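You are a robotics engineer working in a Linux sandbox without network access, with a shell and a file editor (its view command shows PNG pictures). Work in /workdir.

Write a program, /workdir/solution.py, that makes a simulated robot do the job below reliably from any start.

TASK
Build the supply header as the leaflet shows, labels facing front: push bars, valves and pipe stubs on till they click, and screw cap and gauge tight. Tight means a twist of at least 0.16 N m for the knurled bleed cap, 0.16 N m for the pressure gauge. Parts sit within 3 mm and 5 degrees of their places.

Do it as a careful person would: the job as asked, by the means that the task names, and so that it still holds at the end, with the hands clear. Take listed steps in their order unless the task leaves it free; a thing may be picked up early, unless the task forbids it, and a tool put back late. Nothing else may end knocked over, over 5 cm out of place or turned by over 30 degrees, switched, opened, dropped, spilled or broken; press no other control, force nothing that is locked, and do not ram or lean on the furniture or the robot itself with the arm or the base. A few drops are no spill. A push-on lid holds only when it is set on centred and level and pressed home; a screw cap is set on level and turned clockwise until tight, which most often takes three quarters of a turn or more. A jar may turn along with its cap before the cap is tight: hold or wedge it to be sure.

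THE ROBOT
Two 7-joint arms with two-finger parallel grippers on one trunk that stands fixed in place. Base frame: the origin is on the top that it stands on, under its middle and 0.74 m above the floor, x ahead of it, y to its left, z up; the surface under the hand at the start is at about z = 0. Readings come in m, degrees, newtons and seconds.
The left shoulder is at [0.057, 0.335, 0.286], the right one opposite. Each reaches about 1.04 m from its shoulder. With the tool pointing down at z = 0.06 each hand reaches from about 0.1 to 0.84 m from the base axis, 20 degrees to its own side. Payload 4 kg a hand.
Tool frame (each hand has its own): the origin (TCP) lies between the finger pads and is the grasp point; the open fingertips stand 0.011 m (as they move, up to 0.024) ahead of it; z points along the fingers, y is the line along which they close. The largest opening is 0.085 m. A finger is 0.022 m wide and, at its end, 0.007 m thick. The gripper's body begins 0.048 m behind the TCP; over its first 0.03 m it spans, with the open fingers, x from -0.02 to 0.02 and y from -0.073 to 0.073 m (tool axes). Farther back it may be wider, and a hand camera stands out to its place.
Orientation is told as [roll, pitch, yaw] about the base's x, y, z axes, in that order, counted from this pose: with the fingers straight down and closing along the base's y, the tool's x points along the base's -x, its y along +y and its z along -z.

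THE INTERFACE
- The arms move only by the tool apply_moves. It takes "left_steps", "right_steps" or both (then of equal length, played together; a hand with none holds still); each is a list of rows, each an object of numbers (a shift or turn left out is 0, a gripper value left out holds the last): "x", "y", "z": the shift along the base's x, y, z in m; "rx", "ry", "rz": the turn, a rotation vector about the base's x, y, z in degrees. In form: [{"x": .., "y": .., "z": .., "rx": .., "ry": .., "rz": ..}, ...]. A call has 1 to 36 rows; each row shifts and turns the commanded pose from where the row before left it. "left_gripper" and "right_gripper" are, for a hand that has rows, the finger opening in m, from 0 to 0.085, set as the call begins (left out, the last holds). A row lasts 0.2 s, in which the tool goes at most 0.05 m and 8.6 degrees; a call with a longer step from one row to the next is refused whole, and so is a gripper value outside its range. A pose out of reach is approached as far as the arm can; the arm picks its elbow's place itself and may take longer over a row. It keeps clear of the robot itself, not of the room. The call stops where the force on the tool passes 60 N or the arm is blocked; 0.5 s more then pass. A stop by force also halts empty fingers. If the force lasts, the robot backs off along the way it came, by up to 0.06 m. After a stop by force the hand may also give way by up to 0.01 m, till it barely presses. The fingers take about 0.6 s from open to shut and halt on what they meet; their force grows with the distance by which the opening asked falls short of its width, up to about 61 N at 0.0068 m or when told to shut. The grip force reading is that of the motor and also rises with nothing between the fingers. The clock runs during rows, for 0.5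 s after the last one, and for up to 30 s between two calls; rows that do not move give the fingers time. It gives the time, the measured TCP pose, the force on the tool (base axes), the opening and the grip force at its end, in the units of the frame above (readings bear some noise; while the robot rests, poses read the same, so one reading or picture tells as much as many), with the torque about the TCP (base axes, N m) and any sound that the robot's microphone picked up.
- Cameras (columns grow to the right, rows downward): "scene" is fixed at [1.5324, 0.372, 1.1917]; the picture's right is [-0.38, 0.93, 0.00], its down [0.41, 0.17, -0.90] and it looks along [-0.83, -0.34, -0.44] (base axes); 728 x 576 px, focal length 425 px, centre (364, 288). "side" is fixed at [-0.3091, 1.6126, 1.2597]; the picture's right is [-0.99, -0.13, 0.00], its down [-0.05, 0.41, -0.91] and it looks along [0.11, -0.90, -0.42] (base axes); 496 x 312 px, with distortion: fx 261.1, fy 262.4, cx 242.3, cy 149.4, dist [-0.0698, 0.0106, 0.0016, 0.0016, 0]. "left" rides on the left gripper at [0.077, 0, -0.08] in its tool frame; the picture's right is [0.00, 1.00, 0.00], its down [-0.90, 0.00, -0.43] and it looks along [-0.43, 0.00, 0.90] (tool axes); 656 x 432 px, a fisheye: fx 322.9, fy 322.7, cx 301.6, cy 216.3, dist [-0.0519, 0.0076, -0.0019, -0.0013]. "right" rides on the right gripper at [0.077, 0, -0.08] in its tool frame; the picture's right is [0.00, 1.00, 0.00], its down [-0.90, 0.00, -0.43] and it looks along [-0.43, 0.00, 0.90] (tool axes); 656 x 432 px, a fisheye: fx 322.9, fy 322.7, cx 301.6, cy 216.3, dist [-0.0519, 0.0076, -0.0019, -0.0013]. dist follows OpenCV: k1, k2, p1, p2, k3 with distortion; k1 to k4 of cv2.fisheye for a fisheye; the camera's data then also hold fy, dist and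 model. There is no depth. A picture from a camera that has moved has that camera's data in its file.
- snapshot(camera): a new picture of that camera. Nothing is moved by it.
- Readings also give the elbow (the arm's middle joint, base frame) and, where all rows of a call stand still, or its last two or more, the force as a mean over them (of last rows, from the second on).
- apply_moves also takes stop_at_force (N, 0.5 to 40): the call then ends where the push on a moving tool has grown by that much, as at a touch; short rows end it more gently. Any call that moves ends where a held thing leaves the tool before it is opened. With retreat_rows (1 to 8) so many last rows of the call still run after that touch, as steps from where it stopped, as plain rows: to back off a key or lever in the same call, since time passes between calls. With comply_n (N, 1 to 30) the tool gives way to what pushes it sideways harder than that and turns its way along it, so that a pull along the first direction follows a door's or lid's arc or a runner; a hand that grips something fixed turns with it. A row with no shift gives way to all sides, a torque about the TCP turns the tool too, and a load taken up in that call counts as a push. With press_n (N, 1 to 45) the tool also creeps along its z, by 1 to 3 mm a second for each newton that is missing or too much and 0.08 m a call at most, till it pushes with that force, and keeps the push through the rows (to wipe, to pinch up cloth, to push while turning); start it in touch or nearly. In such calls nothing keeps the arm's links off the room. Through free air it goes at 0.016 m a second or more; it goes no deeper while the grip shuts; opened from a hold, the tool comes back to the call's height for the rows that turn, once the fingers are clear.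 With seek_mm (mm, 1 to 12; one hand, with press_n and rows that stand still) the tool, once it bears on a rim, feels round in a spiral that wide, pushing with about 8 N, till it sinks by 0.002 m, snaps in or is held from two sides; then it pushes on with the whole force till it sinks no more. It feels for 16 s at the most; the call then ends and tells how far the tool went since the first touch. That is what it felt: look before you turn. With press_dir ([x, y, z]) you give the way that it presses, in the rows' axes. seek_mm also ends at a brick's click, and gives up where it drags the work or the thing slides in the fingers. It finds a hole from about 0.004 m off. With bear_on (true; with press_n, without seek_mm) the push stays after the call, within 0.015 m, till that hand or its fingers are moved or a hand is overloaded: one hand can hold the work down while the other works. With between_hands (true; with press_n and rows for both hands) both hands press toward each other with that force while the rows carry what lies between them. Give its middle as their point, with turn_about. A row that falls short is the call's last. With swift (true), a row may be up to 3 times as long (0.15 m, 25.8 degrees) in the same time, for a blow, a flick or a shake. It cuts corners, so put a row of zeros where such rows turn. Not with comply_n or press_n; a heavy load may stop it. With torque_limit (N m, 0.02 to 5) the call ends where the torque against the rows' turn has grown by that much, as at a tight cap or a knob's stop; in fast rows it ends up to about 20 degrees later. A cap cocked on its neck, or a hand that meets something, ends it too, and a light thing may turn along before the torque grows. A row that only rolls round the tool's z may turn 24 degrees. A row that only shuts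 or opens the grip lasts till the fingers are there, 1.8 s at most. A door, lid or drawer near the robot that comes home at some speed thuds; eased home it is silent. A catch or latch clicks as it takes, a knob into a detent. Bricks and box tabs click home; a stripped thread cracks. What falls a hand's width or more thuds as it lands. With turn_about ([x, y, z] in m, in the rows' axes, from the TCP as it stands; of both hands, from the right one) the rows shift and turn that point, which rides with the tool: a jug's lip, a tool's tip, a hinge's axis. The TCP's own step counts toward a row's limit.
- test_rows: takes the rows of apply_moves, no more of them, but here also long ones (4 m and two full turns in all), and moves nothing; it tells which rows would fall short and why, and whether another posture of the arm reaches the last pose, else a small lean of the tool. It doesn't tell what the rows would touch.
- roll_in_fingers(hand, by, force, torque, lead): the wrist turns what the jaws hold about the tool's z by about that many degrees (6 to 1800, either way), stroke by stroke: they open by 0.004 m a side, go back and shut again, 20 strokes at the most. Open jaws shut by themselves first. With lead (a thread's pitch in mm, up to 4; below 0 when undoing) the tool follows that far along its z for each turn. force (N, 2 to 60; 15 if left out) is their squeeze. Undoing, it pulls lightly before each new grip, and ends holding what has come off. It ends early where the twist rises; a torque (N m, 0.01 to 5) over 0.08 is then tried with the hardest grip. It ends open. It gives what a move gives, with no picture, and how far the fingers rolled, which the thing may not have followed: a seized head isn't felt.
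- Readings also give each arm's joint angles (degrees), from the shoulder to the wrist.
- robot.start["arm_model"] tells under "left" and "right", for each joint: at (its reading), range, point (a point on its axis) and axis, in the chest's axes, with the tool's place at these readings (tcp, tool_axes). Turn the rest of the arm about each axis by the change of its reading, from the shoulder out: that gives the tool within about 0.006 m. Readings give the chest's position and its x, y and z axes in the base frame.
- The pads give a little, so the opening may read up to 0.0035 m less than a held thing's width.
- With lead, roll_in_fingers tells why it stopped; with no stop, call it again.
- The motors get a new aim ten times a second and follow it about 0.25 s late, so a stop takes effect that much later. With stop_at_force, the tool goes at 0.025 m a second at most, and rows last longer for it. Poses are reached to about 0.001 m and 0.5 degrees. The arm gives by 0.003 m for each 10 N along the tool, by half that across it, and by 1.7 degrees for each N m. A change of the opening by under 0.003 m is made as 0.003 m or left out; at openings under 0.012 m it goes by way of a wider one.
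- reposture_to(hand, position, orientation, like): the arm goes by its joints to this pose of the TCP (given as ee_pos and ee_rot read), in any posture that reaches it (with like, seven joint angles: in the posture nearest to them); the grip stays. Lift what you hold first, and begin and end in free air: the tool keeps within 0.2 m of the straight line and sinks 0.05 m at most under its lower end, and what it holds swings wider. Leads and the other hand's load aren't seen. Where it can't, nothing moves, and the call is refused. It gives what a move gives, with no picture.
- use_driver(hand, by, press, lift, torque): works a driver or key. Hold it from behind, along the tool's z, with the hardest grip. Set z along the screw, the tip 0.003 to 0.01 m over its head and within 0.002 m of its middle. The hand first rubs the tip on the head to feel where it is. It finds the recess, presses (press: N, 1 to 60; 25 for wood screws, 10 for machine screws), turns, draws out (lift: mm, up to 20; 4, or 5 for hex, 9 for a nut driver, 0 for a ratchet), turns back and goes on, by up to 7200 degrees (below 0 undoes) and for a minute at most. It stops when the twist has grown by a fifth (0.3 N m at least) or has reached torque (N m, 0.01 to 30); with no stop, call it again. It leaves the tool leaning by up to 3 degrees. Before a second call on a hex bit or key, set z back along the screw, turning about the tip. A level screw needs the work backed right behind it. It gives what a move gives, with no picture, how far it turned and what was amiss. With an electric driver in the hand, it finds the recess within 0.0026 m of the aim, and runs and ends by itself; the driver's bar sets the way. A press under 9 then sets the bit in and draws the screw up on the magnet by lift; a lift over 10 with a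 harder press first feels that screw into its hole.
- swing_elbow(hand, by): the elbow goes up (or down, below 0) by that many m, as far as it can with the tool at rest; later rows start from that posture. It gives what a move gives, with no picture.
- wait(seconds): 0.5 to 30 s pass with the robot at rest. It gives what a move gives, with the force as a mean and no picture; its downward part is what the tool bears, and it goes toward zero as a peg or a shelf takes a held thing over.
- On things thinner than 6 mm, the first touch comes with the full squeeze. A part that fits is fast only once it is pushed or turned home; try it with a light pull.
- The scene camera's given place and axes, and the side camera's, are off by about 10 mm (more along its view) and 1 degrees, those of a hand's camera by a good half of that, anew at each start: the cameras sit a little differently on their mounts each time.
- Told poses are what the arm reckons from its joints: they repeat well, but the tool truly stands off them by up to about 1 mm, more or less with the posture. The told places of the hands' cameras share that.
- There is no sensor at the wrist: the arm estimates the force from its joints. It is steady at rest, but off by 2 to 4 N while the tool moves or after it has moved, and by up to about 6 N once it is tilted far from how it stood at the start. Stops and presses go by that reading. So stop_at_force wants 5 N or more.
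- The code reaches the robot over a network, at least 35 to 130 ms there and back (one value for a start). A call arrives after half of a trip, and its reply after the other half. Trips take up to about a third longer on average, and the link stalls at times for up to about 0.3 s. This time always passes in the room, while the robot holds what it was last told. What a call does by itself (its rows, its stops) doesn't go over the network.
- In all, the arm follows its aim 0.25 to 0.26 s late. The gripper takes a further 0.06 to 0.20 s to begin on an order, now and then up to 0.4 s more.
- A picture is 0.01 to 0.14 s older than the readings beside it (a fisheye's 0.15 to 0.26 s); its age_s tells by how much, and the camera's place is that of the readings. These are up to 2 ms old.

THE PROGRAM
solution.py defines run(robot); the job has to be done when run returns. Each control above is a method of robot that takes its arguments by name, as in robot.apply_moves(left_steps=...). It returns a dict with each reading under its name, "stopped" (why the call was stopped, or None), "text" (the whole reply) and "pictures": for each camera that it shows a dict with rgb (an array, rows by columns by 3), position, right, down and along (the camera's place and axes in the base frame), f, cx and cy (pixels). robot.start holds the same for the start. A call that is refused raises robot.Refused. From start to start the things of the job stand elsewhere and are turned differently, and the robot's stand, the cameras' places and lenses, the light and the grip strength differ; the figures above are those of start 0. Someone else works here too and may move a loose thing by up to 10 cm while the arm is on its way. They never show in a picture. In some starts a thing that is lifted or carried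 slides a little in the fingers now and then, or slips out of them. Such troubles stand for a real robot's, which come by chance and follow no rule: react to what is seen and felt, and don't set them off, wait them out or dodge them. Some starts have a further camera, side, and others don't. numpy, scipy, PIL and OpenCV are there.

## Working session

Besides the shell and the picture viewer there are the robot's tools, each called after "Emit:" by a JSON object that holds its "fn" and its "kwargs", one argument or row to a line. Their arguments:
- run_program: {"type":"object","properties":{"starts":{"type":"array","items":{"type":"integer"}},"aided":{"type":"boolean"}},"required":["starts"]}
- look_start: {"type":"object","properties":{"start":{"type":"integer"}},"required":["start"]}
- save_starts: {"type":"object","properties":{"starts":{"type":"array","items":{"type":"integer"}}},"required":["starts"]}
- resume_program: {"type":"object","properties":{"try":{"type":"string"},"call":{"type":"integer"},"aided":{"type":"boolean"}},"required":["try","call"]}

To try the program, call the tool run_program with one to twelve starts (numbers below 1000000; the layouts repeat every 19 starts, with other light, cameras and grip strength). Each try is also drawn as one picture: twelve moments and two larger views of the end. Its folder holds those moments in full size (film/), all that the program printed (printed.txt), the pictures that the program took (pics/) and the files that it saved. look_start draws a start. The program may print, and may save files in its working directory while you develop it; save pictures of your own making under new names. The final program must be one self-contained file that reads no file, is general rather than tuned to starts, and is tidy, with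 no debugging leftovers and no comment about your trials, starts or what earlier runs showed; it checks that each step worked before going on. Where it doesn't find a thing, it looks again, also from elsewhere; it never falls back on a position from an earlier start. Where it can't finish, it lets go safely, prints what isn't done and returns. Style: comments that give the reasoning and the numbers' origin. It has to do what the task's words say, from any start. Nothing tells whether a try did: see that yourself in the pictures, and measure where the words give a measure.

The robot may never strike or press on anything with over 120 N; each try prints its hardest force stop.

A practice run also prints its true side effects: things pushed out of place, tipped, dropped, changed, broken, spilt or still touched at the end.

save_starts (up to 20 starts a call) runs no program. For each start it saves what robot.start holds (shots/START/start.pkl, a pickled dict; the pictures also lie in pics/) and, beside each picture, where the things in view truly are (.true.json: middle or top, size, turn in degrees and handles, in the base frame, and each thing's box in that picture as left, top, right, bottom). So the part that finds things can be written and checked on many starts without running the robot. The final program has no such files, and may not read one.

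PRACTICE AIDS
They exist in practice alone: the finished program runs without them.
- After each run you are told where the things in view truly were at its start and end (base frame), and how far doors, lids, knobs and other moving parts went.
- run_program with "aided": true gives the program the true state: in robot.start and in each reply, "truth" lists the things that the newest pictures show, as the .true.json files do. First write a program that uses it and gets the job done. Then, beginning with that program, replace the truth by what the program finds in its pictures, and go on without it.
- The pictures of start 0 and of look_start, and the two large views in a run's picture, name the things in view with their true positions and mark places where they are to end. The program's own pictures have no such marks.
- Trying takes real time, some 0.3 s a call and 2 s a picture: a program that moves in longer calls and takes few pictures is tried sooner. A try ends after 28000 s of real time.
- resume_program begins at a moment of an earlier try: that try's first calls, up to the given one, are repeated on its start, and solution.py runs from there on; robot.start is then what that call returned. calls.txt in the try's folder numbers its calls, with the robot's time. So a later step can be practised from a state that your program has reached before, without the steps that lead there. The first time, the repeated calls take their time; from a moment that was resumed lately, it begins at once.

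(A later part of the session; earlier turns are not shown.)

```bash
cd /workdir; cat src/p4_search.py src/p5_bench.py
```

```text
# ----------------------------------------------------------------------------------------------
# Finding things in a set of pictures
# ----------------------------------------------------------------------------------------------

TALLEST = 0.28      # the leaflet's height
UNSEEN = 0.15       # anything else that no camera sees past; the neighbours' kits are 0.11 m high at most


def lattice(low, high, step):
    return np.stack(np.meshgrid(*(np.arange(a, b, step) for a, b in zip(low, high)), indexing="ij"), axis=-1)


def balance(views):
    """Learns how each camera shows the grey table, which fills most of the space before the robot."""
    ground = lattice((0.1, -0.3, 0), (0.46, 0.8, MM), 0.01).reshape(-1, 3)
    for arm in {view.arm for view in views}:
        rgb = np.vstack([view.image[view.find(ground)[1]] for view in views if view.arm is arm])
        tint = hues(rgb, np.median(rgb, axis=0))[:, :2]
        plain = np.linalg.norm(tint - np.median(tint, axis=0), axis=1) < 0.08
        arm.grey = np.percentile(rgb[plain], 60, axis=0)     # above the median, because of the shadows


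@functools.cache
def template(kind, rest):
    """What a cloud holds round a thing that rests in this way.

    Gives a few points well inside it and then, for all its colours together and for each mark,
    points with the share of twelve eyes above it that would see these colours along their rays.
    """
    thing = Thing(kind.shape, kind.rests[rest])
    top = Thing(Shape([block((-300, 300), (-300, 300), (-30, 0), GREY)]), np.eye(4))
    low, high = thing.corners.min(axis=0) * [1, 1, 0], thing.corners.max(axis=0)
    points = lattice(low - [0.012, 0.012, -0.002], high + [0.012, 0.012, 0.005], (np.prod(high - low) / 4000) ** (1 / 3)).reshape(-1, 3)
    points = np.random.default_rng(0).permutation(points)
    seen = []
    for azimuth in range(0, 360, 30):
        eye = carry(turn("z", azimuth), np.array([0.25 if azimuth % 60 else 0.1, 0, 0.3]))
        seen.append(cast([thing, top], eye, (points - eye) / np.linalg.norm(points - eye, axis=1, keepdims=True))[1])
    samples = []
    for colours in [kind.colours] + [[mark] for mark in kind.marks]:
        share = np.isin(seen, colours).mean(axis=0)
        chosen = np.flatnonzero(share > 0 if samples else share >= 0)[:400]
        samples.append((colours, points[chosen], share[chosen]))
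    return points[np.isin(seen, kind.colours).all(axis=0)][:24], samples


class Cloud:
    """For each cell of space over the table: the share of the pictures that show each colour there.

    A colour that all the pictures agree on belongs to a thing at that very place, whereas the prints
    on the leaflet and all else behind a cell differ from one picture to the next.
    """

    def __init__(self, views, low, high, step):
        self.low, self.step = np.array(low), step
        self.points = lattice(low, high, step)
        self.shares = np.zeros(self.points.shape[:3] + (8,), np.float32)
        count = np.zeros(self.points.shape[:3], np.float32)
        for view in views:
            seen, where = view.find(self.points)
            # Far and slanting views say less: their weight halves at 0.35 m.
            weight = 1 / (1 + (np.linalg.norm(self.points[seen] - view.pose[:3, 3], axis=1) / 0.35) ** 4)
            self.shares[seen] += cv2.blur(view.colours(view.image), (3, 3))[where] * np.float32(weight)[:, None]
            count[seen] += weight
        self.shares /= count[..., None] + 0.1

    def cells(self, points):
        index = np.int32((points - self.low) / self.step + 0.5)
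        return tuple(np.clip(index[..., k], 0, self.shares.shape[k] - 1) for k in range(3))

    def guesses(self, kind, rest, spots):
        """The best distinct poses for this rest on any of these spots, each with a likeness up to 1."""
        inside, samples = template(kind, rest)
        layers = [self.shares[..., colours].sum(axis=-1) for colours, _, _ in samples]
        spots = spots[layers[0][self.cells(spots + inside.mean(axis=0) * UP)] > 0.35]
        yaws = kind.yaws[:1] if kind.round and abs(kind.rests[rest][2, 2]) > 0.9 else kind.yaws
        found = []
        for yaw in yaws:
            spun = turn("z", yaw)
            places = spots[(layers[0][self.cells(spots[:, None] + carry(spun, inside))] > 0.35).mean(axis=1) > 0.75]
            likeness = np.ones(len(places))
            for layer, (_, points, share) in zip(layers, samples):
                there = layer[self.cells(places[:, None] + carry(spun, points))]
                if layer is layers[0]:
                    # The share has to fall off round the thing too, which it doesn't on a wide surface.
                    there, share = there - there.mean(axis=1, keepdims=True), share - share.mean()
                    likeness *= 2 * there @ share / ((there ** 2).sum(axis=1) + share @ share)
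                else:
                    # How much of a mark shows depends on the views, so only its pattern counts.
                    likeness *= np.sqrt((there @ share + 1) / (np.linalg.norm(there, axis=1) * np.linalg.norm(share) + 3))
            found.append(np.c_[likeness, places, np.full(len(places), yaw)])
        found, best = np.vstack(found), []
        while len(found) and len(best) < 16:
            top = found[np.argmax(found[:, 0])]
            best.append((top[0], Part(kind, shift(top[1:4]) @ turn("z", top[4]) @ kind.rests[rest])))
            found = found[(np.linalg.norm(found[:, 1:3] - top[1:3], axis=1) > 0.015)
                          | (np.abs(wrapped(found[:, 4] - top[4])) > 50)]
        return best


def nearest_views(views, thing, count):
    showing = [view for view in views if view.find(thing.middle[None])[0][0]]
    return sorted(showing, key=lambda view: np.linalg.norm(view.pose[:3, 3] - thing.middle))[:count]


def agreement(part, others, views):
    """How well (0 to 1) the pictures show a part's colours where it would have them, and only there."""
    samples = template(part.kind, 0)[1]
    points = carry(part.pose @ inverse(part.kind.rests[0]), np.vstack([points for _, points, _ in samples]))
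    drawn, shown = [np.zeros((0, 8))], [np.zeros((0, 8))]
    for view in views:
        seen, where = view.find(points)
        rays = points[seen] - view.pose[:3, 3]
        rays /= np.linalg.norm(rays, axis=1, keepdims=True)
        (depth, colour), (other_depth, other_colour) = (cast(group, view.pose[:3, 3], rays) for group in ([part], others))
        # Where something else of like colour shows instead, the pixel says nothing about this part.
        telling = (depth < other_depth) | ~np.isin(other_colour, part.kind.colours)
        # Nor does a dial that is turned away from the light, and so is as grey as the table.
        telling &= (colour != WHITE) | (part.pose[2, 2] > 0.7)
        drawn.append(np.eye(8)[np.where(depth < other_depth, colour, GREY)[telling]])
        shown.append(view.colours(view.image[where][telling]))
    drawn, shown, overlaps = np.vstack(drawn), np.vstack(shown), []
    for colours, _, _ in samples:
        due, there = (pixels[:, colours].sum(axis=1) for pixels in (drawn, shown))
        # A twentieth of the pixels are put down to the wrong colour, so a hidden mark tells nothing.
        doubt = 8 + 0.05 * drawn[:, part.kind.colours].sum()
        overlaps.append((2 * due @ there + doubt) / (due.sum() + there.sum() + doubt + 2))
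    return np.prod(overlaps) ** (1 / len(overlaps))


def settle(part, others, views, fallen):
    """Fits a guess, and gives its shares of edges and colours met.

    It rests level, unless it may have fallen and fits clearly better rolled or propped on something.
    """
    edges = fit(part, others, views, (6, 6, 0, 0, 0, 12))
    if fallen and edges < 0.75:
        free = Part(part.kind, part.pose)
        free_edges = fit(free, others, views, (6, 6, 6, 20, 20, 12), (12, 8, 6, 4, 2))
        if free_edges > edges + 0.1 and free.corners[:, 2].min() > -2 * MM:
            part.pose, edges = free.pose, free_edges
    return edges, agreement(part, others, views)


def tell_ends(cap, others, views):
    """Turns a cap end for end if most pictures call for that, as its outline is the same either way."""
    around, radii = np.meshgrid(np.radians(range(0, 360, 20)), np.arange(3, 12.1, 0.5))
    face = np.stack([radii * np.cos(around), radii * np.sin(around), np.full(radii.shape, CAP_HEIGHT)], axis=-1) * MM
    flipped, votes = cap.pose @ shift(0, 0, CAP_HEIGHT * MM) @ HEADFIRST, 0
    for view, (pose, side) in itertools.product(views, ((cap.pose, 1), (flipped, -1))):
        points, eye = carry(pose, face).reshape(-1, 3), view.pose[:3, 3]
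        (seen, where), distance = view.find(points), np.linalg.norm(points - eye, axis=1)
        if (seen.all() and angle(eye - cap.middle, pose[:3, 2]) < 60
                and (cast(others, eye, (points - eye) / distance[:, None])[0] > distance).all()):
            light = np.log(view.image[where].sum(axis=1) + 10).reshape(radii.shape)
            # The wall of the bore (13 mm wide) is darker than the rim by 0.2 at least; the closed end is even to 0.1.
            contrast = np.median(light[radii[:, 0] > 8.9].mean(axis=0) - light[radii[:, 0] < 7.6].min(axis=0))
            votes += side * np.sign(contrast - 0.15)
            P('      ends', side, round(contrast, 2))
    if votes > 0:
        cap.pose = flipped


def search(cloud, views, wanted, known, fallen=False):
    """Finds parts of one shape, apart from the known things; the wanted kinds are listed as often as they occur."""
    spots = cloud.points[:, :, 0].reshape(-1, 3).copy()
    spots[:, 2] = Relief(known).under(spots)
    # The board and the rack stand on the table; a part may also be on one of them.
    spots = spots[spots[:, 2] < (MM if wanted[0] in BASES else 0.025)]
    guesses = [guess for kind in dict.fromkeys(wanted) for rest in range(len(kind.rests))
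               for guess in cloud.guesses(kind, rest, spots)]
    guesses = [part for likeness, part in sorted(guesses, key=lambda guess: -guess[0]) if likeness > 0.25]
    found, misses = [], 0
    while len(found) < len(wanted) and misses < 6:
        guesses = [part for part in guesses if nearest_views(views, part, 1)
                   and not any(part.overlaps(other) for other in known + found
                               if (other.kind in BASES) == (part.kind in BASES))]
        if not guesses:
            break
        # The best guess and its rivals for the same place are each fitted; the pictures then decide.
        rivals = [part for part in guesses if part.overlaps(guesses[0])][:8]
        near = nearest_views(views, rivals[0], 6)
        edges, colours = np.transpose([settle(part, known + found, near, fallen) for part in rivals])
        best = np.argmax(colours ** 2 * edges)
        P('   ', rivals[best].kind.name, best, np.round([colours[best], edges[best]], 2), rivals[best].middle.round(3), rivals[best].pose[2, :3].round(1))
        # True parts rate over 0.6 in both, look-alikes meet a quarter of the edges at most. The board
        # is looked for before the cameras are calibrated, when few edges can meet.
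        if colours[best] > 0.5 and (edges[best] > 0.4 or wanted[0] is BOARD):
            found.append(rivals[best])
        else:
            guesses, misses = [part for part in guesses if part not in rivals], misses + 1
    if wanted == [CAP] and found:
        tell_ends(found[0], known, nearest_views(views, found[0], 9))
    if len(set(wanted)) > 1 and found:
        # Red and blue are dealt out together, which also settles a bar that lies on its label.
        likeness = [[agreement(Part(kind, part.pose), known, nearest_views(views, part, 6)) for kind in wanted]
                    for part in found]
        found = [Part(wanted[j], found[i].pose) for i, j in zip(*linear_sum_assignment(likeness, maximize=True))]
    return found


class Relief:
    """How high things stand over each cell of the table: whatever is above that can come straight down."""

    CORNER, CELL, SIZE = np.array([-0.3, -0.9]), 2 * MM, (620, 1100)

    def __init__(self, things, others=0.0):
        heights = np.zeros(self.SIZE, np.float32)
        solids = [carry(thing.pose, solid.corners) for thing in things for solid in thing.shape.solids]
        for corners in sorted(solids, key=lambda corners: corners[:, 2].max()):
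            outline = cv2.convexHull(np.int32(16 * (corners[:, 1::-1] - self.CORNER[::-1]) / self.CELL))
            cv2.fillConvexPoly(heights, outline, float(corners[:, 2].max()), shift=4)
        self.maps = {0: np.maximum(heights, others)}

    def under(self, points, margin=0):
        """The height under each point, with all things grown by so many mm sideways and a third of that up."""
        if margin not in self.maps:
            disc = cv2.getStructuringElement(cv2.MORPH_ELLIPSE, (margin + 1, margin + 1))
            self.maps[margin] = cv2.dilate(self.maps[0] + np.float32(self.maps[0] > 0) * (margin / 3 * MM), disc)
        cells = np.clip(np.int32((points[..., :2] - self.CORNER) / self.CELL + 0.5), 0, np.subtract(self.SIZE, 1))
        return self.maps[margin][cells[..., 0], cells[..., 1]]

    def gap(self, points, margin):
        """By how much these points clear everything within so many mm of them."""
        return np.min(points[:, 2] - self.under(points, margin))


def carve(views, known):
    """The heights, cell by cell of a relief, of all that is not known: the leaflet, a neighbour's things.

    Space is free wherever a camera looks through it at the bare table. A spot of the table counts as
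    bare only if it is grey from most sides, as one picture alone may take a shaded sheet for it.
    """
    step = 4 * Relief.CELL
    ground = lattice((*Relief.CORNER, 0), (*(Relief.CORNER + np.multiply(Relief.SIZE, Relief.CELL) - MM), MM), step)[:, :, 0]
    plain, votes = [], np.zeros(ground.shape[:2] + (3,))
    for view in views:
        colours = cv2.blur(view.colours(view.image), (3, 3))
        plain.append((colours[..., GREY] > 0.4) | view.covered(known, 3))
        seen, where = view.find(ground)
        weight = 1 / (1 + (np.linalg.norm(ground[seen] - view.pose[:3, 3], axis=1) / 0.45) ** 4)
        votes[seen] += weight[:, None] * np.c_[plain[-1][where], colours[where][:, WHITE], np.ones(len(weight))]
    bare, white = votes[..., 0] > 0.55 * votes[..., 2] + 0.05, votes[..., 1] / (votes[..., 2] + 0.01)
    # A leaflet hides all the table behind it, but leans back by 29 degrees from its foot. It is white
    # but for its prints, which a closing by 25 cells (0.2 m) takes in.
    leaflet = ndimage.maximum_filter(ndimage.grey_closing(ndimage.uniform_filter(white, 9), (9, 25)) > 0.12, 9)
    heights, rise = np.zeros(bare.shape), np.zeros(bare.shape[1])
    for row in range(len(bare)):
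        rise = np.where(bare[row], 0, rise + step / np.tan(np.radians(29)))
        heights[row] = np.where(leaflet[row], np.minimum(rise, TALLEST), UNSEEN * ~bare[row])
    for z in np.arange(step, TALLEST, step):
        cells = np.argwhere(heights > z)
        points = ground[tuple(cells.T)] + z * UP
        for view, grey in zip(views, plain):
            eye = view.pose[:3, 3]
            seen, where = view.find(points)
            behind = eye + (points[seen] - eye) * eye[2] / max(eye[2] - z, MM)
            behind = np.clip(np.int32((behind[:, :2] - Relief.CORNER) / step + 0.5), 0, np.subtract(bare.shape, 1))
            heights[tuple(cells[seen][grey[where] & bare[tuple(behind.T)]].T)] = z
    # One step high is a seam or a shadow. What is left gets a step more all round, for the coarse cells.
    heights = ndimage.maximum_filter(np.where(heights > step, heights + step, 0), 2)
    return np.float32(heights.repeat(4, axis=0).repeat(4, axis=1))


# ----------------------------------------------------------------------------------------------
# The bench: what stands where
# ----------------------------------------------------------------------------------------------

# Camera places for one arm's half of a survey: x, distance sideways from the board, z, the tool's
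# yaw from the arm's own direction, and its pitch. The yaws stay within one turn of the wrist.
# The second round looks from other sides and farther afield.
LOOKOUTS = (((0.27, 0.27, 0.32, -60, 15), (0.27, 0.0, 0.31, -60, 5), (0.42, 0.05, 0.34, -180, 15),
             (0.38, 0.27, 0.33, -180, 10), (0.22, 0.24, 0.32, -300, 10), (0.27, 0.0, 0.3, -300, 15)),
            ((0.2, 0.42, 0.35, -60, 20), (0.33, 0.15, 0.32, -90, 10), (0.42, -0.05, 0.35, -150, 20),
             (0.42, 0.38, 0.36, -180, 20), (0.44, 0.17, 0.35, -220, 20), (0.24, 0.1, 0.33, -290, 20),
             (0.3, 0.35, 0.34, -300, 5)))
CAMERA = shift(0.077, 0, -0.08)     # in the tool's frame
GROUPS = ([RACK], [*BAR.values()], [*VALVE.values()] * 3, [GAUGE], [*STUB.values()] * 3, [CAP])


class Bench:
    """The arms, and all that is known of the things before them."""

    def __init__(self, robot):
        self.robot = robot
        self.arms = Arm(robot, "right"), Arm(robot, "left")
        self.board, self.fitted, self.loose, self.clutter = None, [], [], 0.0
        self.rounds = itertools.cycle(LOOKOUTS)
        # The arms' feet and the mast between them are as grey as the table, so no picture finds them.
        column = Shape([lathe([(0, 100), (TALLEST / MM, 100)], GREY)])
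        self.feet = [Thing(column, shift(foot * [1, 1, 0])) for foot in (*(arm.shoulder for arm in self.arms), UP)]

    def things(self, but=None):
        return [thing for thing in [self.board] + self.fitted + self.loose if thing is not but]

    def relief(self, but=None):
        return Relief(self.things(but) + self.feet, self.clutter)

    def use(self, arm):
        """The other arm keeps out of the way while this one works."""
        self.arms[arm is self.arms[0]].park()

    def look(self, arm):
        # A fisheye's picture is up to 0.26 s old, and the arm takes as long to come to rest.
        arm.read(self.robot.wait(seconds=0.5))
        return View(self.robot.snapshot(camera=arm.name)["pictures"][arm.name], arm)

    def tour(self, middle):
        """Pictures of both hands' cameras all round this y."""
        views, lookouts = [], next(self.rounds)
        for arm in sorted(self.arms, key=lambda arm: arm.parked):
            self.use(arm)
            for x, aside, z, yaw, pitch in lookouts:
                place = np.array([x, middle + np.sign(arm.shoulder[1]) * aside, z])
                outward = (place - arm.shoulder) * [1, 1, 0]
                # Neither too near the arm's own shoulder nor too far from it.
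                reach = np.linalg.norm(outward)
                place += outward * (np.clip(reach, 0.24, 0.52) / reach - 1)
                try:
                    arm.travel(tool_pose(place, arm.azimuth(place) + yaw, pitch) @ inverse(CAMERA), 0.22, grip=0.085)
                except Trouble as trouble:
                    P('tour:', trouble)
                    continue    # the other pictures will do
                views.append(self.look(arm))
        if len({view.arm for view in views}) < 2:
            raise Trouble("an arm could not go round for pictures")
        return views

    @staticmethod
    def find_board(views):
        balance(views)
        cloud = Cloud(views, (0.05, -0.5, 0), (0.55, 0.9, 0.05), 6 * MM)
        return next(iter(search(cloud, views, [BOARD], [])), None)

    def survey(self, seats):
        """Finds afresh all that is not yet fitted. The first time, that also calibrates the cameras.

        An attempt that failed may have left a part on one of the seats (kinds and poses) that are due.
        """
        first = self.board is None
        if first:
            glimpse = self.find_board([View(self.robot.start["pictures"][arm.name], arm) for arm in self.arms])
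            views = self.tour(glimpse.middle[1] if glimpse else np.mean([arm.home[1, 3] for arm in self.arms]))
            self.board = self.find_board(views)
            if self.board is None:
                raise Trouble("the board is not to be seen")
            calibrate([self.board], views, (12, 8, 4, 2, 2))
        else:
            views = self.tour(self.board.middle[1])
        y = self.board.middle[1]
        cloud = Cloud(views, (0.0, y - 0.55, 0), (0.56, y + 0.55, 0.08), 3.5 * MM)
        self.loose, perched = [], []
        for kind, seat in seats:
            part, near = Part(kind, raised(seat, 5 * MM)), nearest_views(views, Part(kind, seat), 6)
            edges = fit(part, self.things(), near, (1, 1, 8, 1, 1, 5 * (kind in VALVE.values())), (14, 8, 4, 2))
            P('  perched?', kind.name, round(edges, 2), round(agreement(part, self.things(), near), 2))
            if edges > 0.4 and agreement(part, self.things(), near) > 0.6:
                (perched if kind is CAP else self.loose).append(part)
        for group in GROUPS:
            wanted = list(group)
            for part in self.fitted + self.loose:
                if part.kind in wanted:
                    wanted.remove(part.kind)
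            if wanted:
                self.loose += search(cloud, views, wanted, self.things(), fallen=not first and group != [RACK])
        # A bare nipple looks much like a cap, so one that is seen there counts only if there is no other.
        if not any(part.kind is CAP for part in self.loose):
            self.loose += perched
        if first:
            calibrate(self.things(), views, (3, 2))
        self.clutter = carve(views, self.things())
        P('survey', len(self.loose), errors(self.loose))

    def confirm(self, view, spot, but):
        """Nothing that stood within a hand's reach of this spot has since been moved, perhaps into the way."""
        for part in self.loose:
            if part is not but and np.linalg.norm((part.middle - spot)[:2]) < 0.18:
                # A part that is there rates over 0.5 even from the worst side, one that is gone about 0.1.
                likeness = agreement(part, self.things(but=part), [view])
                P('      still', part.kind.name, round(likeness, 2)) if likeness < 0.55 else 0
                if likeness < 0.3:
                    raise Trouble(f"a {part.kind.name} is no longer where it was")

    def locate(self, part, view):
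        """Fits a loose part in a picture from above it; one that was set down may have rocked or turned."""
        others, upright, tries = self.things(but=part), abs(part.pose[2, 2]) > 0.9, []
        nudges = [(0, 0, 0)]
        if not part.measured:
            nudges = itertools.product((0, -7, 7), (0, -7, 7), (0, -22, 22) if part.kind in VALVE.values() else (0,))
        for x, y, yaw in nudges:
            other = Part(part.kind, shift(part.middle + [x * MM, y * MM, 0]) @ turn("z", yaw) @ shift(-part.middle) @ part.pose)
            edges = fit(other, others, [view], (3, 3, 0.3, 0, 0, 0 if part.kind.round and upright else 4), (10, 5, 2))
            tries.append((edges, agreement(other, others, [view]), other.pose))
        edges, colours, pose = max(tries, key=lambda entry: entry[0] * entry[1] ** 2)
        P('  locate', round(edges, 2), round(colours, 2), fmt(part.pose, pose), errors([Part(part.kind, pose)]))
        # A part that is there rates over 0.5 in both, the bare table under 0.3.
        if edges < 0.35 or colours < 0.5:
            raise Trouble(f"the {part.kind.name} is no longer where it was")
        part.pose = pose
        if part.kind is CAP and not part.measured:
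            tell_ends(part, others, [view])
        part.measured = True

    def sight_header(self, view, but):
        """Shifts the header to where this picture has it, which takes up the arm's own error there."""
        header = [self.board] + self.fitted
        whole = Group(header)
        edges = fit(whole, self.loose, [view], (1.5, 1.5, 1, 0.05, 0.05, 0.2), (5, 2, 2), frame=shift(but.pose[:3, 3]))
        P('  header', round(edges, 2), fmt(shift(but.pose[:3, 3]), whole.pose @ shift(but.pose[:3, 3])))
        for thing in header:
            thing.pose = whole.pose @ thing.pose

    def measure(self, part, view):
        """How well a seated part's colours agree, how far above its pose it stands, and by how much it is turned."""
        others, other = self.things(but=part), Part(part.kind, part.pose)
        fit(other, others, [view], (0.2, 0.2, 4, 0, 0, 8 * (part.kind in VALVE.values())), (10, 5, 2), frame=part.pose)
        error = inverse(part.pose) @ other.pose
        return agreement(other, others, [view]), error[2, 3], heading(error[:3, 0])
```

```bash
cd /workdir; cat src/p6_plan.py
```

```text
# ----------------------------------------------------------------------------------------------
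# Grasps, and the way from where a part rests to its seat
# ----------------------------------------------------------------------------------------------

HOVER = 0.08    # this far above a grasp the fingertips clear the tallest part, and the camera sees it well
LIFT = 0.03     # a part is then out of the rack's holes or the clips
# Costs only rank the choices: about 1 is an easy move, 3 a tight or awkward one.
DETOUR = 6      # setting a part down on the way, which is worth it to avoid a tight squeeze at both ends
FIT, SET_DOWN, TIP_UP, TURN, SHOVE = range(5)


class Grasp:
    """A way to hold a part. It is firm if the part can be pushed or screwed home in it.

    The fingers close level across the frame's z axis and reach depth mm beyond the pivot; the hand is
    tilted about the line along which they close.
    """

    def __init__(self, kind, pivot, depth, azimuth, tilt, firm=False, frame=STANDING, cost=0.0):
        tips = (frame @ shift(np.multiply(pivot, MM)) @ turn("z", azimuth) @ turn("y", tilt) @ HAND_DOWN
                @ shift(0, 0, depth * MM))
        points = carry(inverse(tips), np.vstack([solid.points for solid in kind.shape.solids]))
        # What lies between the pads (22 x 38 mm) decides the width, a valve's handle too.
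        between_pads = ((np.abs(points[:, 0]) < 12 * MM) & (points[:, 2] < 0.5 * MM) & (points[:, 2] > -38 * MM)
                        & (np.abs(points[:, 1]) < 42.5 * MM))
        low, high = points[between_pads, 1].min(), points[between_pads, 1].max()
        self.width, self.opening = high - low, high - low + 12 * MM
        self.pose = tips @ shift(0, (low + high) / 2, -fingertip(self.width))
        self.firm = firm and abs(low + high) < MM
        # The hand as it comes down, and the fingertips once more, as they stand farther out when shut.
        hand, shut = (hand_shape(round(opening / MM)) for opening in (self.opening, self.width))
        self.skin = np.vstack([hand.skin, shut.skin[shut.skin[:, 2] > fingertip(self.opening)]])
        points = carry(inverse(self.pose), kind.shape.skin)
        self.clear = not any((points @ solid.planes[:, :3].T + solid.planes[:, 3] < MM).all(axis=1).any()
                             for solid in hand.solids)
        # A valve's turn is measured best with its handle on the camera's side.
        self.cost = cost + (kind in VALVE.values() and self.firm and self.pose[0, 0] > 0)


def deepest(height, lean):
    """How far leaning fingers may reach beyond a point at this height, and stay 2.5 mm off the top."""
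    return (height - 2.5 - 11 * abs(np.sin(np.radians(lean)))) / np.cos(np.radians(lean))


def sides(kind):
    """The azimuths from which a lying part is taken: a valve has its handle under a pad, or between them."""
    return (0,) if kind.round else (0, 68, 112, 180, 248, 292)


@functools.cache
def grasps(kind):
    """All the grasps in which a part of this kind can be carried."""
    found = []
    if kind in BAR.values():
        # Between the two middle spigots, which is at its centre of mass: as it stands, and on either side.
        for azimuth, tilt in itertools.product((90, 270), (0, 15, -15, 30, -30)):
            found.append(Grasp(kind, (0, 0, 16), deepest(15, tilt), azimuth, tilt, firm=True))
            found += [Grasp(kind, (0, 0, 3), deepest(15, tilt), azimuth, tilt,
                            frame=shift(0, 0, 13 * MM) @ turn("y", side)) for side in (90, -90)]
        return [grasp for grasp in found if grasp.clear]
    # From above. A valve is taken by both collars if there is room, since it then can't cock in the
    # fingers; beside the gauge there may be room for no more than the fingertips. Turned by over
    # 20 degrees, a pad would catch its handle.
    if kind in VALVE.values():
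        pivot, depths, tilts, azimuths = 42, (25, 21, 9, 4), range(-30, 31, 15), (0, 17, -17, 180, 197, 163)
    elif kind in STUB.values():
        pivot, depths, tilts, azimuths = 56, (19,), range(-30, 31, 10), (0,)
    else:
        pivot, depths, tilts, azimuths = (9, (7,), (0,), (0,)) if kind is CAP else (26, (11,), (0,), (0,))
    for depth, azimuth, tilt in itertools.product(depths, azimuths, tilts):
        found.append(Grasp(kind, (0, 0, pivot), depth, azimuth, tilt, firm=True, cost=(depths[0] - depth) ** 2 / 120))
    # From the side or aslant, as it can be held while it lies, with the hand either way round.
    length, radius = kind.shape.corners[:, 2].max() / MM, kind.shape.corners[:, 1].max() / MM
    for azimuth, tilt, flip in itertools.product(sides(kind), range(30, 136, 15), (0, 1)):
        pivot = length / 2 + min(8.5, length / 2.5) * np.cos(np.radians(tilt))
        found.append(Grasp(kind, (0, 0, pivot), deepest(radius, 90 - tilt), azimuth + 180 * flip, tilt * (-1) ** flip))
    # Upside down, by its foot.
    found += [Grasp(kind, (0, 0, 7), 6, 0, tilt) for tilt in (165, 180, 195) if kind not in STUB.values()]
    # To get it away from something that it lies against: near one end, or across both ends.
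    for azimuth, tilt, flip, pivot in itertools.product(sides(kind), (60, 90, 120), (0, 1), (9, length - 9)):
        if length > 50:
            found.append(Grasp(kind, (0, 0, pivot), deepest(radius, 90 - tilt), azimuth + 180 * flip,
                               tilt * (-1) ** flip, cost=4))
    for azimuth, flip, aside in itertools.product(sides(kind), (0, 180), (0, 0.9, -0.9)):
        found.append(Grasp(kind, (0, aside * radius, 0), deepest(radius, 15), 90 + flip, 0, cost=3 * abs(aside),
                           frame=shift(0, 0, length / 2 * MM) @ turn("z", azimuth) @ turn("y", 90)))
    return [grasp for grasp in found if grasp.clear]


def crowding(relief, points):
    """What it costs to have these points of the hand there: the nearer to other things, the more."""
    if relief.gap(points, 2) < 0.5 * MM:
        return np.inf
    return sum(cost for margin, cost in ((6, 3), (12, 1), (24, 0.5)) if relief.gap(points, margin) < 0.5 * MM)


def effort(arm, tool):
    """What it costs an arm to come down to this pose.

    An arm is stiffest in the middle of its reach. Its wrist is at its ends with the hand turned
    straight away from its shoulder, and within about 0.13 m of the other shoulder the arms would meet.
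    """
    if not (arm.reaches(tool) and arm.reaches(raised(tool, HOVER))):
        return np.inf
    wrist = arm.wrist_at(tool)
    outward = abs(wrapped(heading(-tool[:3, 0]) - arm.azimuth(wrist)))
    apart = min(np.linalg.norm((point - arm.shoulder * [1, -1, 1])[:2]) for point in (wrist, tool[:3, 3]))
    return (np.interp(arm.stretch(tool), (0.25, 0.265, 0.3, 0.6, 0.72), (4, 0.9, 0.2, 0.2, 1.4))
            + np.interp(outward, (0, 25, 180), (3, 0.4, 0)) + np.interp(apart, (0.11, 0.2), (9, 0)))


def handiest(choices, bench):
    """The arm and the pose that are easiest, out of pairs of a cost and a pose of the tool."""
    cost, arm, tool = min(((cost + effort(arm, tool) + arm.parked, arm, tool)
                           for (cost, tool), arm in itertools.product(choices, bench.arms)), key=lambda entry: entry[0])
    if cost == np.inf:
        raise Trouble(f"neither arm gets to {tool[:3, 3].round(3)}")
    return arm, tool


def squared(kind, pose):
    """A bar that has come to rest rolled is turned onto its nearest face as the pads close on it."""
    if kind not in BAR.values():
        return pose
    axis, roll = shift(0, 0, 13 * MM), heading(pose[2, [2, 0]])
    return pose @ axis @ turn("y", (roll + 45) % 90 - 45) @ inverse(axis)


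class Place:
    """A pose of a part, with the cost and the tool's pose for holding it there by each arm and grasp."""

    def __init__(self, kind, pose, arms, relief, is_seat=False):
        self.pose, self.is_seat = pose, is_seat
        self.costs, self.tools = np.full((len(arms), len(grasps(kind))), np.inf), {}
        pose = squared(kind, pose)
        if kind not in BAR.values() and abs(pose[2, 2]) < 0.8:
            # However a lying part is rolled, it is taken as from the nearest of its sides.
            pose = pose @ turn("z", min((wrapped(heading(pose[2]) - side) for side in sides(kind)), key=abs))
        spins = [pose @ turn("z", spun) for spun in (range(0, 360, 15) if kind.round else (0,))]
        for (g, grasp), spun in itertools.product(enumerate(grasps(kind)), spins):
            tool = spun @ grasp.pose
            # The fingers close level, so that they come down on either side of the part.
            if abs(tool[2, 1]) > 0.1 or tool[2, 2] > -0.45 or (is_seat and not grasp.firm):
                continue
            efforts = [effort(arm, tool) for arm in arms]
            if min(efforts) == np.inf:
                continue
            room, lean = crowding(relief, carry(tool, grasp.skin)), (angle(tool[:3, 2], -UP) / 30) ** 2
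            # At a seat the neighbours are known to 1 mm and fixed, but an upright hand pushes straightest.
            cost = 0.4 * room + 2 * lean if is_seat else room + lean
            for a in np.flatnonzero(np.add(efforts, cost) < self.costs[:, g]):
                self.costs[a, g], self.tools[a, g] = efforts[a] + cost, tool


def free_places(kind, bench, relief, counts):
    """So many poses for each of a kind's rests, given by its index, on the table or the board and with room all round."""
    y = bench.board.middle[1]
    spots = lattice((0.13, y - 0.34, 0), (0.46, y + 0.35, MM), 0.02).reshape(-1, 3)
    spots[:, 2] = relief.under(spots)
    spots = spots[(spots[:, 2] < (BOARD_TOP + 1) * MM) & (relief.under(spots, 24) < spots[:, 2] + 9 * MM)]
    places = []
    for index, count in counts.items():
        rest, fitting = kind.rests[index], []
        skin = carry(rest, kind.shape.skin[::3])
        for choice in np.random.default_rng(0).permutation(len(spots) * 12)[:3000]:
            if len(fitting) == count:
                break
            pose = shift(spots[choice // 12]) @ turn("z", 30 * (choice % 12))
            points, top = carry(pose, skin), pose[2, 3]
            if (np.abs(relief.under(points) - top).max() < MM and relief.under(points, 12).max() < top + 5 * MM
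                    and points[:, 2].min() > top - MM):
                fitting.append(pose @ rest)
        for pose in fitting:
            places.append(Place(kind, pose, bench.arms, relief))
            places[-1].costs += sum(relief.gap(carry(raised(pose, 0.014), kind.shape.skin), margin) < 0
                                    for margin in (20, 36))
    return places


def resting_places(part, bench, relief):
    """Places to set a part down: standing, lying and, if that is how it is now, upside down."""
    kind = part.kind
    counts = ({0: 60, 2: 30} if kind in STUB.values() else {0: 60, 1: 30} if kind.round else
              {0: 150 if kind in VALVE.values() else 100, 1: 40, 2: 40})
    if part.pose[2, 2] < -0.9:
        counts[-1] = 30
    return free_places(kind, bench, relief, counts)


def safe_height(arm, start, end, relief, load=np.zeros((0, 3))):
    """No higher than it takes for hand and load to pass 20 mm over all that is within 36 mm of the way."""
    points = np.vstack([hand_shape(85).skin, load])
    path = [start] + arm.arc(start, end, False) + arm.arc(start, end, True)
    return max(pose[2, 3] - relief.gap(carry(pose, points), 36) for pose in path) + 8 * MM


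class Move:
    """One arm takes a part in one grasp, and brings it through these poses of the tool to the goal."""

    def __init__(self, how, cost, part, arm, grasp, tools, goal):
        self.how, self.cost, self.part, self.arm, self.grasp = how, cost, part, arm, grasp
        self.tools, self.origin, self.goal, self.path = tools, part.pose, goal, None

    def possible(self, bench):
        """Looks for a path that the arm can go in one posture, as changing it would swing the load high and fast."""
        arm, start, end, paths = self.arm, self.tools[0], self.tools[-1], [self.tools]
        if self.how in (FIT, SET_DOWN):
            load = carry(inverse(start) @ self.origin, self.part.shape.skin)
            height = safe_height(arm, raised(start, LIFT), raised(end, LIFT), bench.relief(but=self.part), load)
            ends = [arm.aloft(raised(tool, LIFT), height) for tool in (start, end)]
            paths = [[start, ends[0]] + arm.arc(*ends, long_way) + [end] for long_way in (False, True)]
        for self.path in paths:
            if arm.postures([raised(start, HOVER)] + self.path, 7):
                return True
            self.cost += 1      # turning the long way round
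        return False


def cheapest(moves, bench):
    """The best of the moves that the arms can make, or None."""
    best = None
    for move in sorted(moves, key=lambda move: move.cost)[:80]:
        bound = best.cost if best else np.inf
        if move.cost < bound and move.possible(bench) and move.cost < bound:
            best = move
    return best


def carries(part, here, places, onward, bench):
    """For each arm and grasp, the best of the moves to these places, from which going on costs onward."""
    # Of two places the nearer is better.
    moves, onward = [], np.add(onward, [2 * np.linalg.norm((place.pose - part.pose)[:2, 3]) * (not place.is_seat)
                                        for place in places])
    for (a, arm), (g, grasp) in itertools.product(enumerate(bench.arms), enumerate(grasps(part.kind))):
        costs = onward + [place.costs[a, g] for place in places] + here.costs[a, g]
        for p in np.argsort(costs)[:3]:
            if costs[p] < np.inf:
                # Changing arms takes some ten seconds.
                moves.append(Move(FIT if places[p].is_seat else SET_DOWN, costs[p] + grasp.cost + 0.3 * arm.parked,
                                  part, arm, grasp, [here.tools[a, g], places[p].tools[a, g]], places[p].pose))
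    return moves


def ways_to_seat(part, seat, bench, via_table):
    """The first moves of ways to the seat, which may lead over up to three places on the table."""
    kind, relief = part.kind, bench.relief(but=part)
    places = [Place(kind, seat, bench.arms, relief, is_seat=True)]
    if via_table:
        places += resting_places(part, bench, relief)
    costs = np.array([place.costs + [grasp.cost for grasp in grasps(kind)] for place in places])
    onward = np.r_[0, np.full(len(places) - 1, np.inf)]
    for _ in range(3):
        arrival = (costs + onward[:, None, None]).min(axis=0)
        onward[1:] = (costs[1:] + arrival).min(axis=(1, 2), initial=np.inf) + DETOUR
    return carries(part, Place(kind, part.pose, bench.arms, relief), places, onward, bench)


@functools.cache
def spigot_grasps(kind, tilt):
    # 43 mm up and 4 mm deep, leaning fingertips stay clear of both the spigot's collar and the table.
    return [Grasp(kind, (0, y, 43), 4, azimuth, tilt * side)
            for y in SPIGOTS[1:] for azimuth, side in ((0, 1), (180, -1))]


def tippings(part, pose, bench, relief):
    """Moves that roll a bar, lying at this pose, upright over its lower edge.

    Only a spigot can be held all the way, and in that grip the bar's 4 N would swing it round, so the
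    edge stays 1.5 mm over the table. From 49 degrees on, the bar falls upright by itself; 65 are the
    least that leave a reserve. Drawing the edge along by up to the bar's width saves room.
    """
    side, moves = np.sign(pose[2, 0]), []
    edge = shift(-13 * side * MM, 0, 0)

    def rolled(degrees, drawn):
        return shift(drawn * pose[:3, 2]) @ pose @ edge @ turn("y", side * degrees) @ inverse(edge)

    for roll, drawn in itertools.product((90, 77, 65), (0, 13 * MM, 26 * MM)):
        way = [pose] + [raised(rolled(share * roll, share * drawn), 1.5 * MM) for share in np.linspace(0, 1, 21)[1:]]
        goal = rolled(90, drawn)
        swept = np.vstack([carry(raised(there, MM), part.shape.skin) for there in (way[10], way[-1], goal)])
        cost = crowding(relief, swept) + (90 - roll) / 15 + drawn / 0.02
        for lean in {roll - 45, roll // 2, 45} if cost < np.inf else ():
            for grasp, arm in itertools.product(spigot_grasps(part.kind, side * (90 - lean)), bench.arms):
                tools = [there @ grasp.pose for there in way]
                total = cost + max(effort(arm, tool) for tool in tools[::10])
                if total < np.inf:
                    total += crowding(relief, np.vstack([carry(tool, grasp.skin) for tool in tools[::10]]))
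                    moves.append(Move(TIP_UP, total, part, arm, grasp, tools, goal))
    return moves


def ways_upright(part, bench, via_table):
    """For a bar on its side: tip it up where it lies, or first carry it to where there is more room."""
    relief = bench.relief(but=part)
    moves = tippings(part, part.pose, bench, relief) if abs(part.pose[2, 0]) > 0.998 else []
    if via_table:
        places = free_places(part.kind, bench, relief, {1: 40, 2: 40})
        onward = [min((move.cost for move in tippings(part, place.pose, bench, relief)), default=np.inf) + DETOUR
                  for place in places]
        moves += carries(part, Place(part.kind, part.pose, bench.arms, relief), places, onward, bench)
    return moves


def shoves(part, bench):
    """Moves in which shut fingertips push a part that can't be taken to where it has more room."""
    relief, with_part, hand, moves = bench.relief(but=part), bench.relief(), hand_shape(0).skin, []
    skin = carry(part.pose, part.shape.skin)
    # Drawn in a little, or it could not slide along what it touches.
    core, floor = skin + 0.2 * (part.middle - skin) * [1, 1, 0], skin[:, 2].min()
    lengthwise = min(part.pose[:3, 1], part.pose[:3, 2], key=lambda axis: abs(axis[2]))
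    for direction in range(0, 360, 15):
        along, ends = turn("z", direction)[:3, 0], []
        for length in np.arange(0.01, 0.15, 0.01):
            if relief.gap(core + length * along, 0) < -3 * MM:
                break
            tight = sum(relief.under(skin + length * along, margin).max() > floor + 0.015 for margin in (6, 12, 24, 36))
            taking = Place(part.kind, shift(length * along) @ part.pose, bench.arms, relief).costs.min()
            ends.append((min(taking, 2 * DETOUR) + tight + length / 0.04, length))
        # A push along the part or square to it keeps it from turning off the fingertips.
        askew = abs(np.sin(np.radians(2 * (direction - heading(lengthwise)))))
        # Just over the top that it lies on, half way up, or just over the board's edge.
        for height, yaw, pitch in itertools.product((3, 9, 21), range(0, 360, 90), (0, 20, -20)) if ends[2:] else ():
            cost, length = min(ends[2:])
            tips = tool_pose([*part.middle[:2], floor + (height + abs(pitch) / 5) * MM], direction + yaw, pitch)
            inside = tips @ shift(0, 0, -fingertip(0))
            # The fingers come down at the first spot behind the part that is free by 4 mm.
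            behind = (shift(-back * along) @ inside for back in np.arange(0, part.shape.radius + 0.03, 2 * MM))
            start = next((tool for tool in behind if with_part.gap(carry(tool, hand), 4) > 0), None)
            if start is None or tips[2, 3] > skin[:, 2].max() - 6 * MM:
                continue
            tools = [shift(share * (length + 4 * MM) * along) @ start for share in np.linspace(0, 1, 8)]
            cost += 2 * askew + height / 10 + abs(pitch) / 20 + crowding(relief, np.vstack([carry(t, hand) for t in tools]))
            moves += [Move(SHOVE, cost + max(effort(arm, start), effort(arm, tools[-1])), part, arm, None, tools, None)
                      for arm in bench.arms]
    return moves


def turnings(valve, yaw, bench):
    """Moves that turn a seated valve by so many degrees.

    With their tips 3 mm above the handle, the fingers hold the upper collar from any side, even past a stub.
    """
    relief, moves = bench.relief(but=valve), []
    for azimuth, tilt in itertools.product(range(0, 360, 15), (0, 10, -10)):
        grasp = Grasp(valve.kind, (0, 0, 45), 0, azimuth, tilt)
        tools = [valve.pose @ turn("z", turned) @ grasp.pose for turned in (0, yaw)]
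        cost = abs(tilt) / 5 + crowding(relief, np.vstack([carry(tool, grasp.skin) for tool in tools]))
        # A pad that closes right over the handle tends to pull the valve square to itself.
        cost += 2 * DETOUR * (abs(azimuth % 180 - 90) < 40)
        moves += [Move(TURN, cost + effort(arm, tools[0]) + arm.parked, valve, arm, grasp, tools, None)
                  for arm in bench.arms if grasp.clear]
    return moves


def on_seat(part, seat):
    return np.linalg.norm((part.pose - seat)[:2, 3]) < 5 * MM and part.pose[2, 2] > 0.9


def choose_move(kind, seat, bench):
    """The first move for whichever loose part of this kind gets to the seat most easily."""
    parts = [part for part in bench.loose if part.kind is kind]
    if not parts:
        raise Trouble(f"no {kind.name} is to be seen")
    # One that is on the board goes first, before the header grows round it.
    parts = [part for part in parts if part.overlaps(bench.board)] or parts
    for via_table in (False, True):
        moves = []
        for part in parts:
            if kind in BAR.values() and squared(kind, part.pose)[2, 2] < 0.5:
                moves += ways_upright(part, bench, via_table)
            else:
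                moves += ways_to_seat(part, seat, bench, via_table)
        best = cheapest(moves, bench)
        if best and (via_table or best.cost < 2 * DETOUR):
            return best
    # Shoving is of no use if it is the seat that no hand gets at.
    parts = [part for part in parts if not on_seat(part, seat)
             and Place(kind, seat, bench.arms, bench.relief(but=part), is_seat=True).costs.min() < np.inf]
    best = cheapest([move for part in parts for move in shoves(part, bench)], bench)
    if best is None:
        raise Trouble(f"no {kind.name} can be got to its seat")
    return best
```

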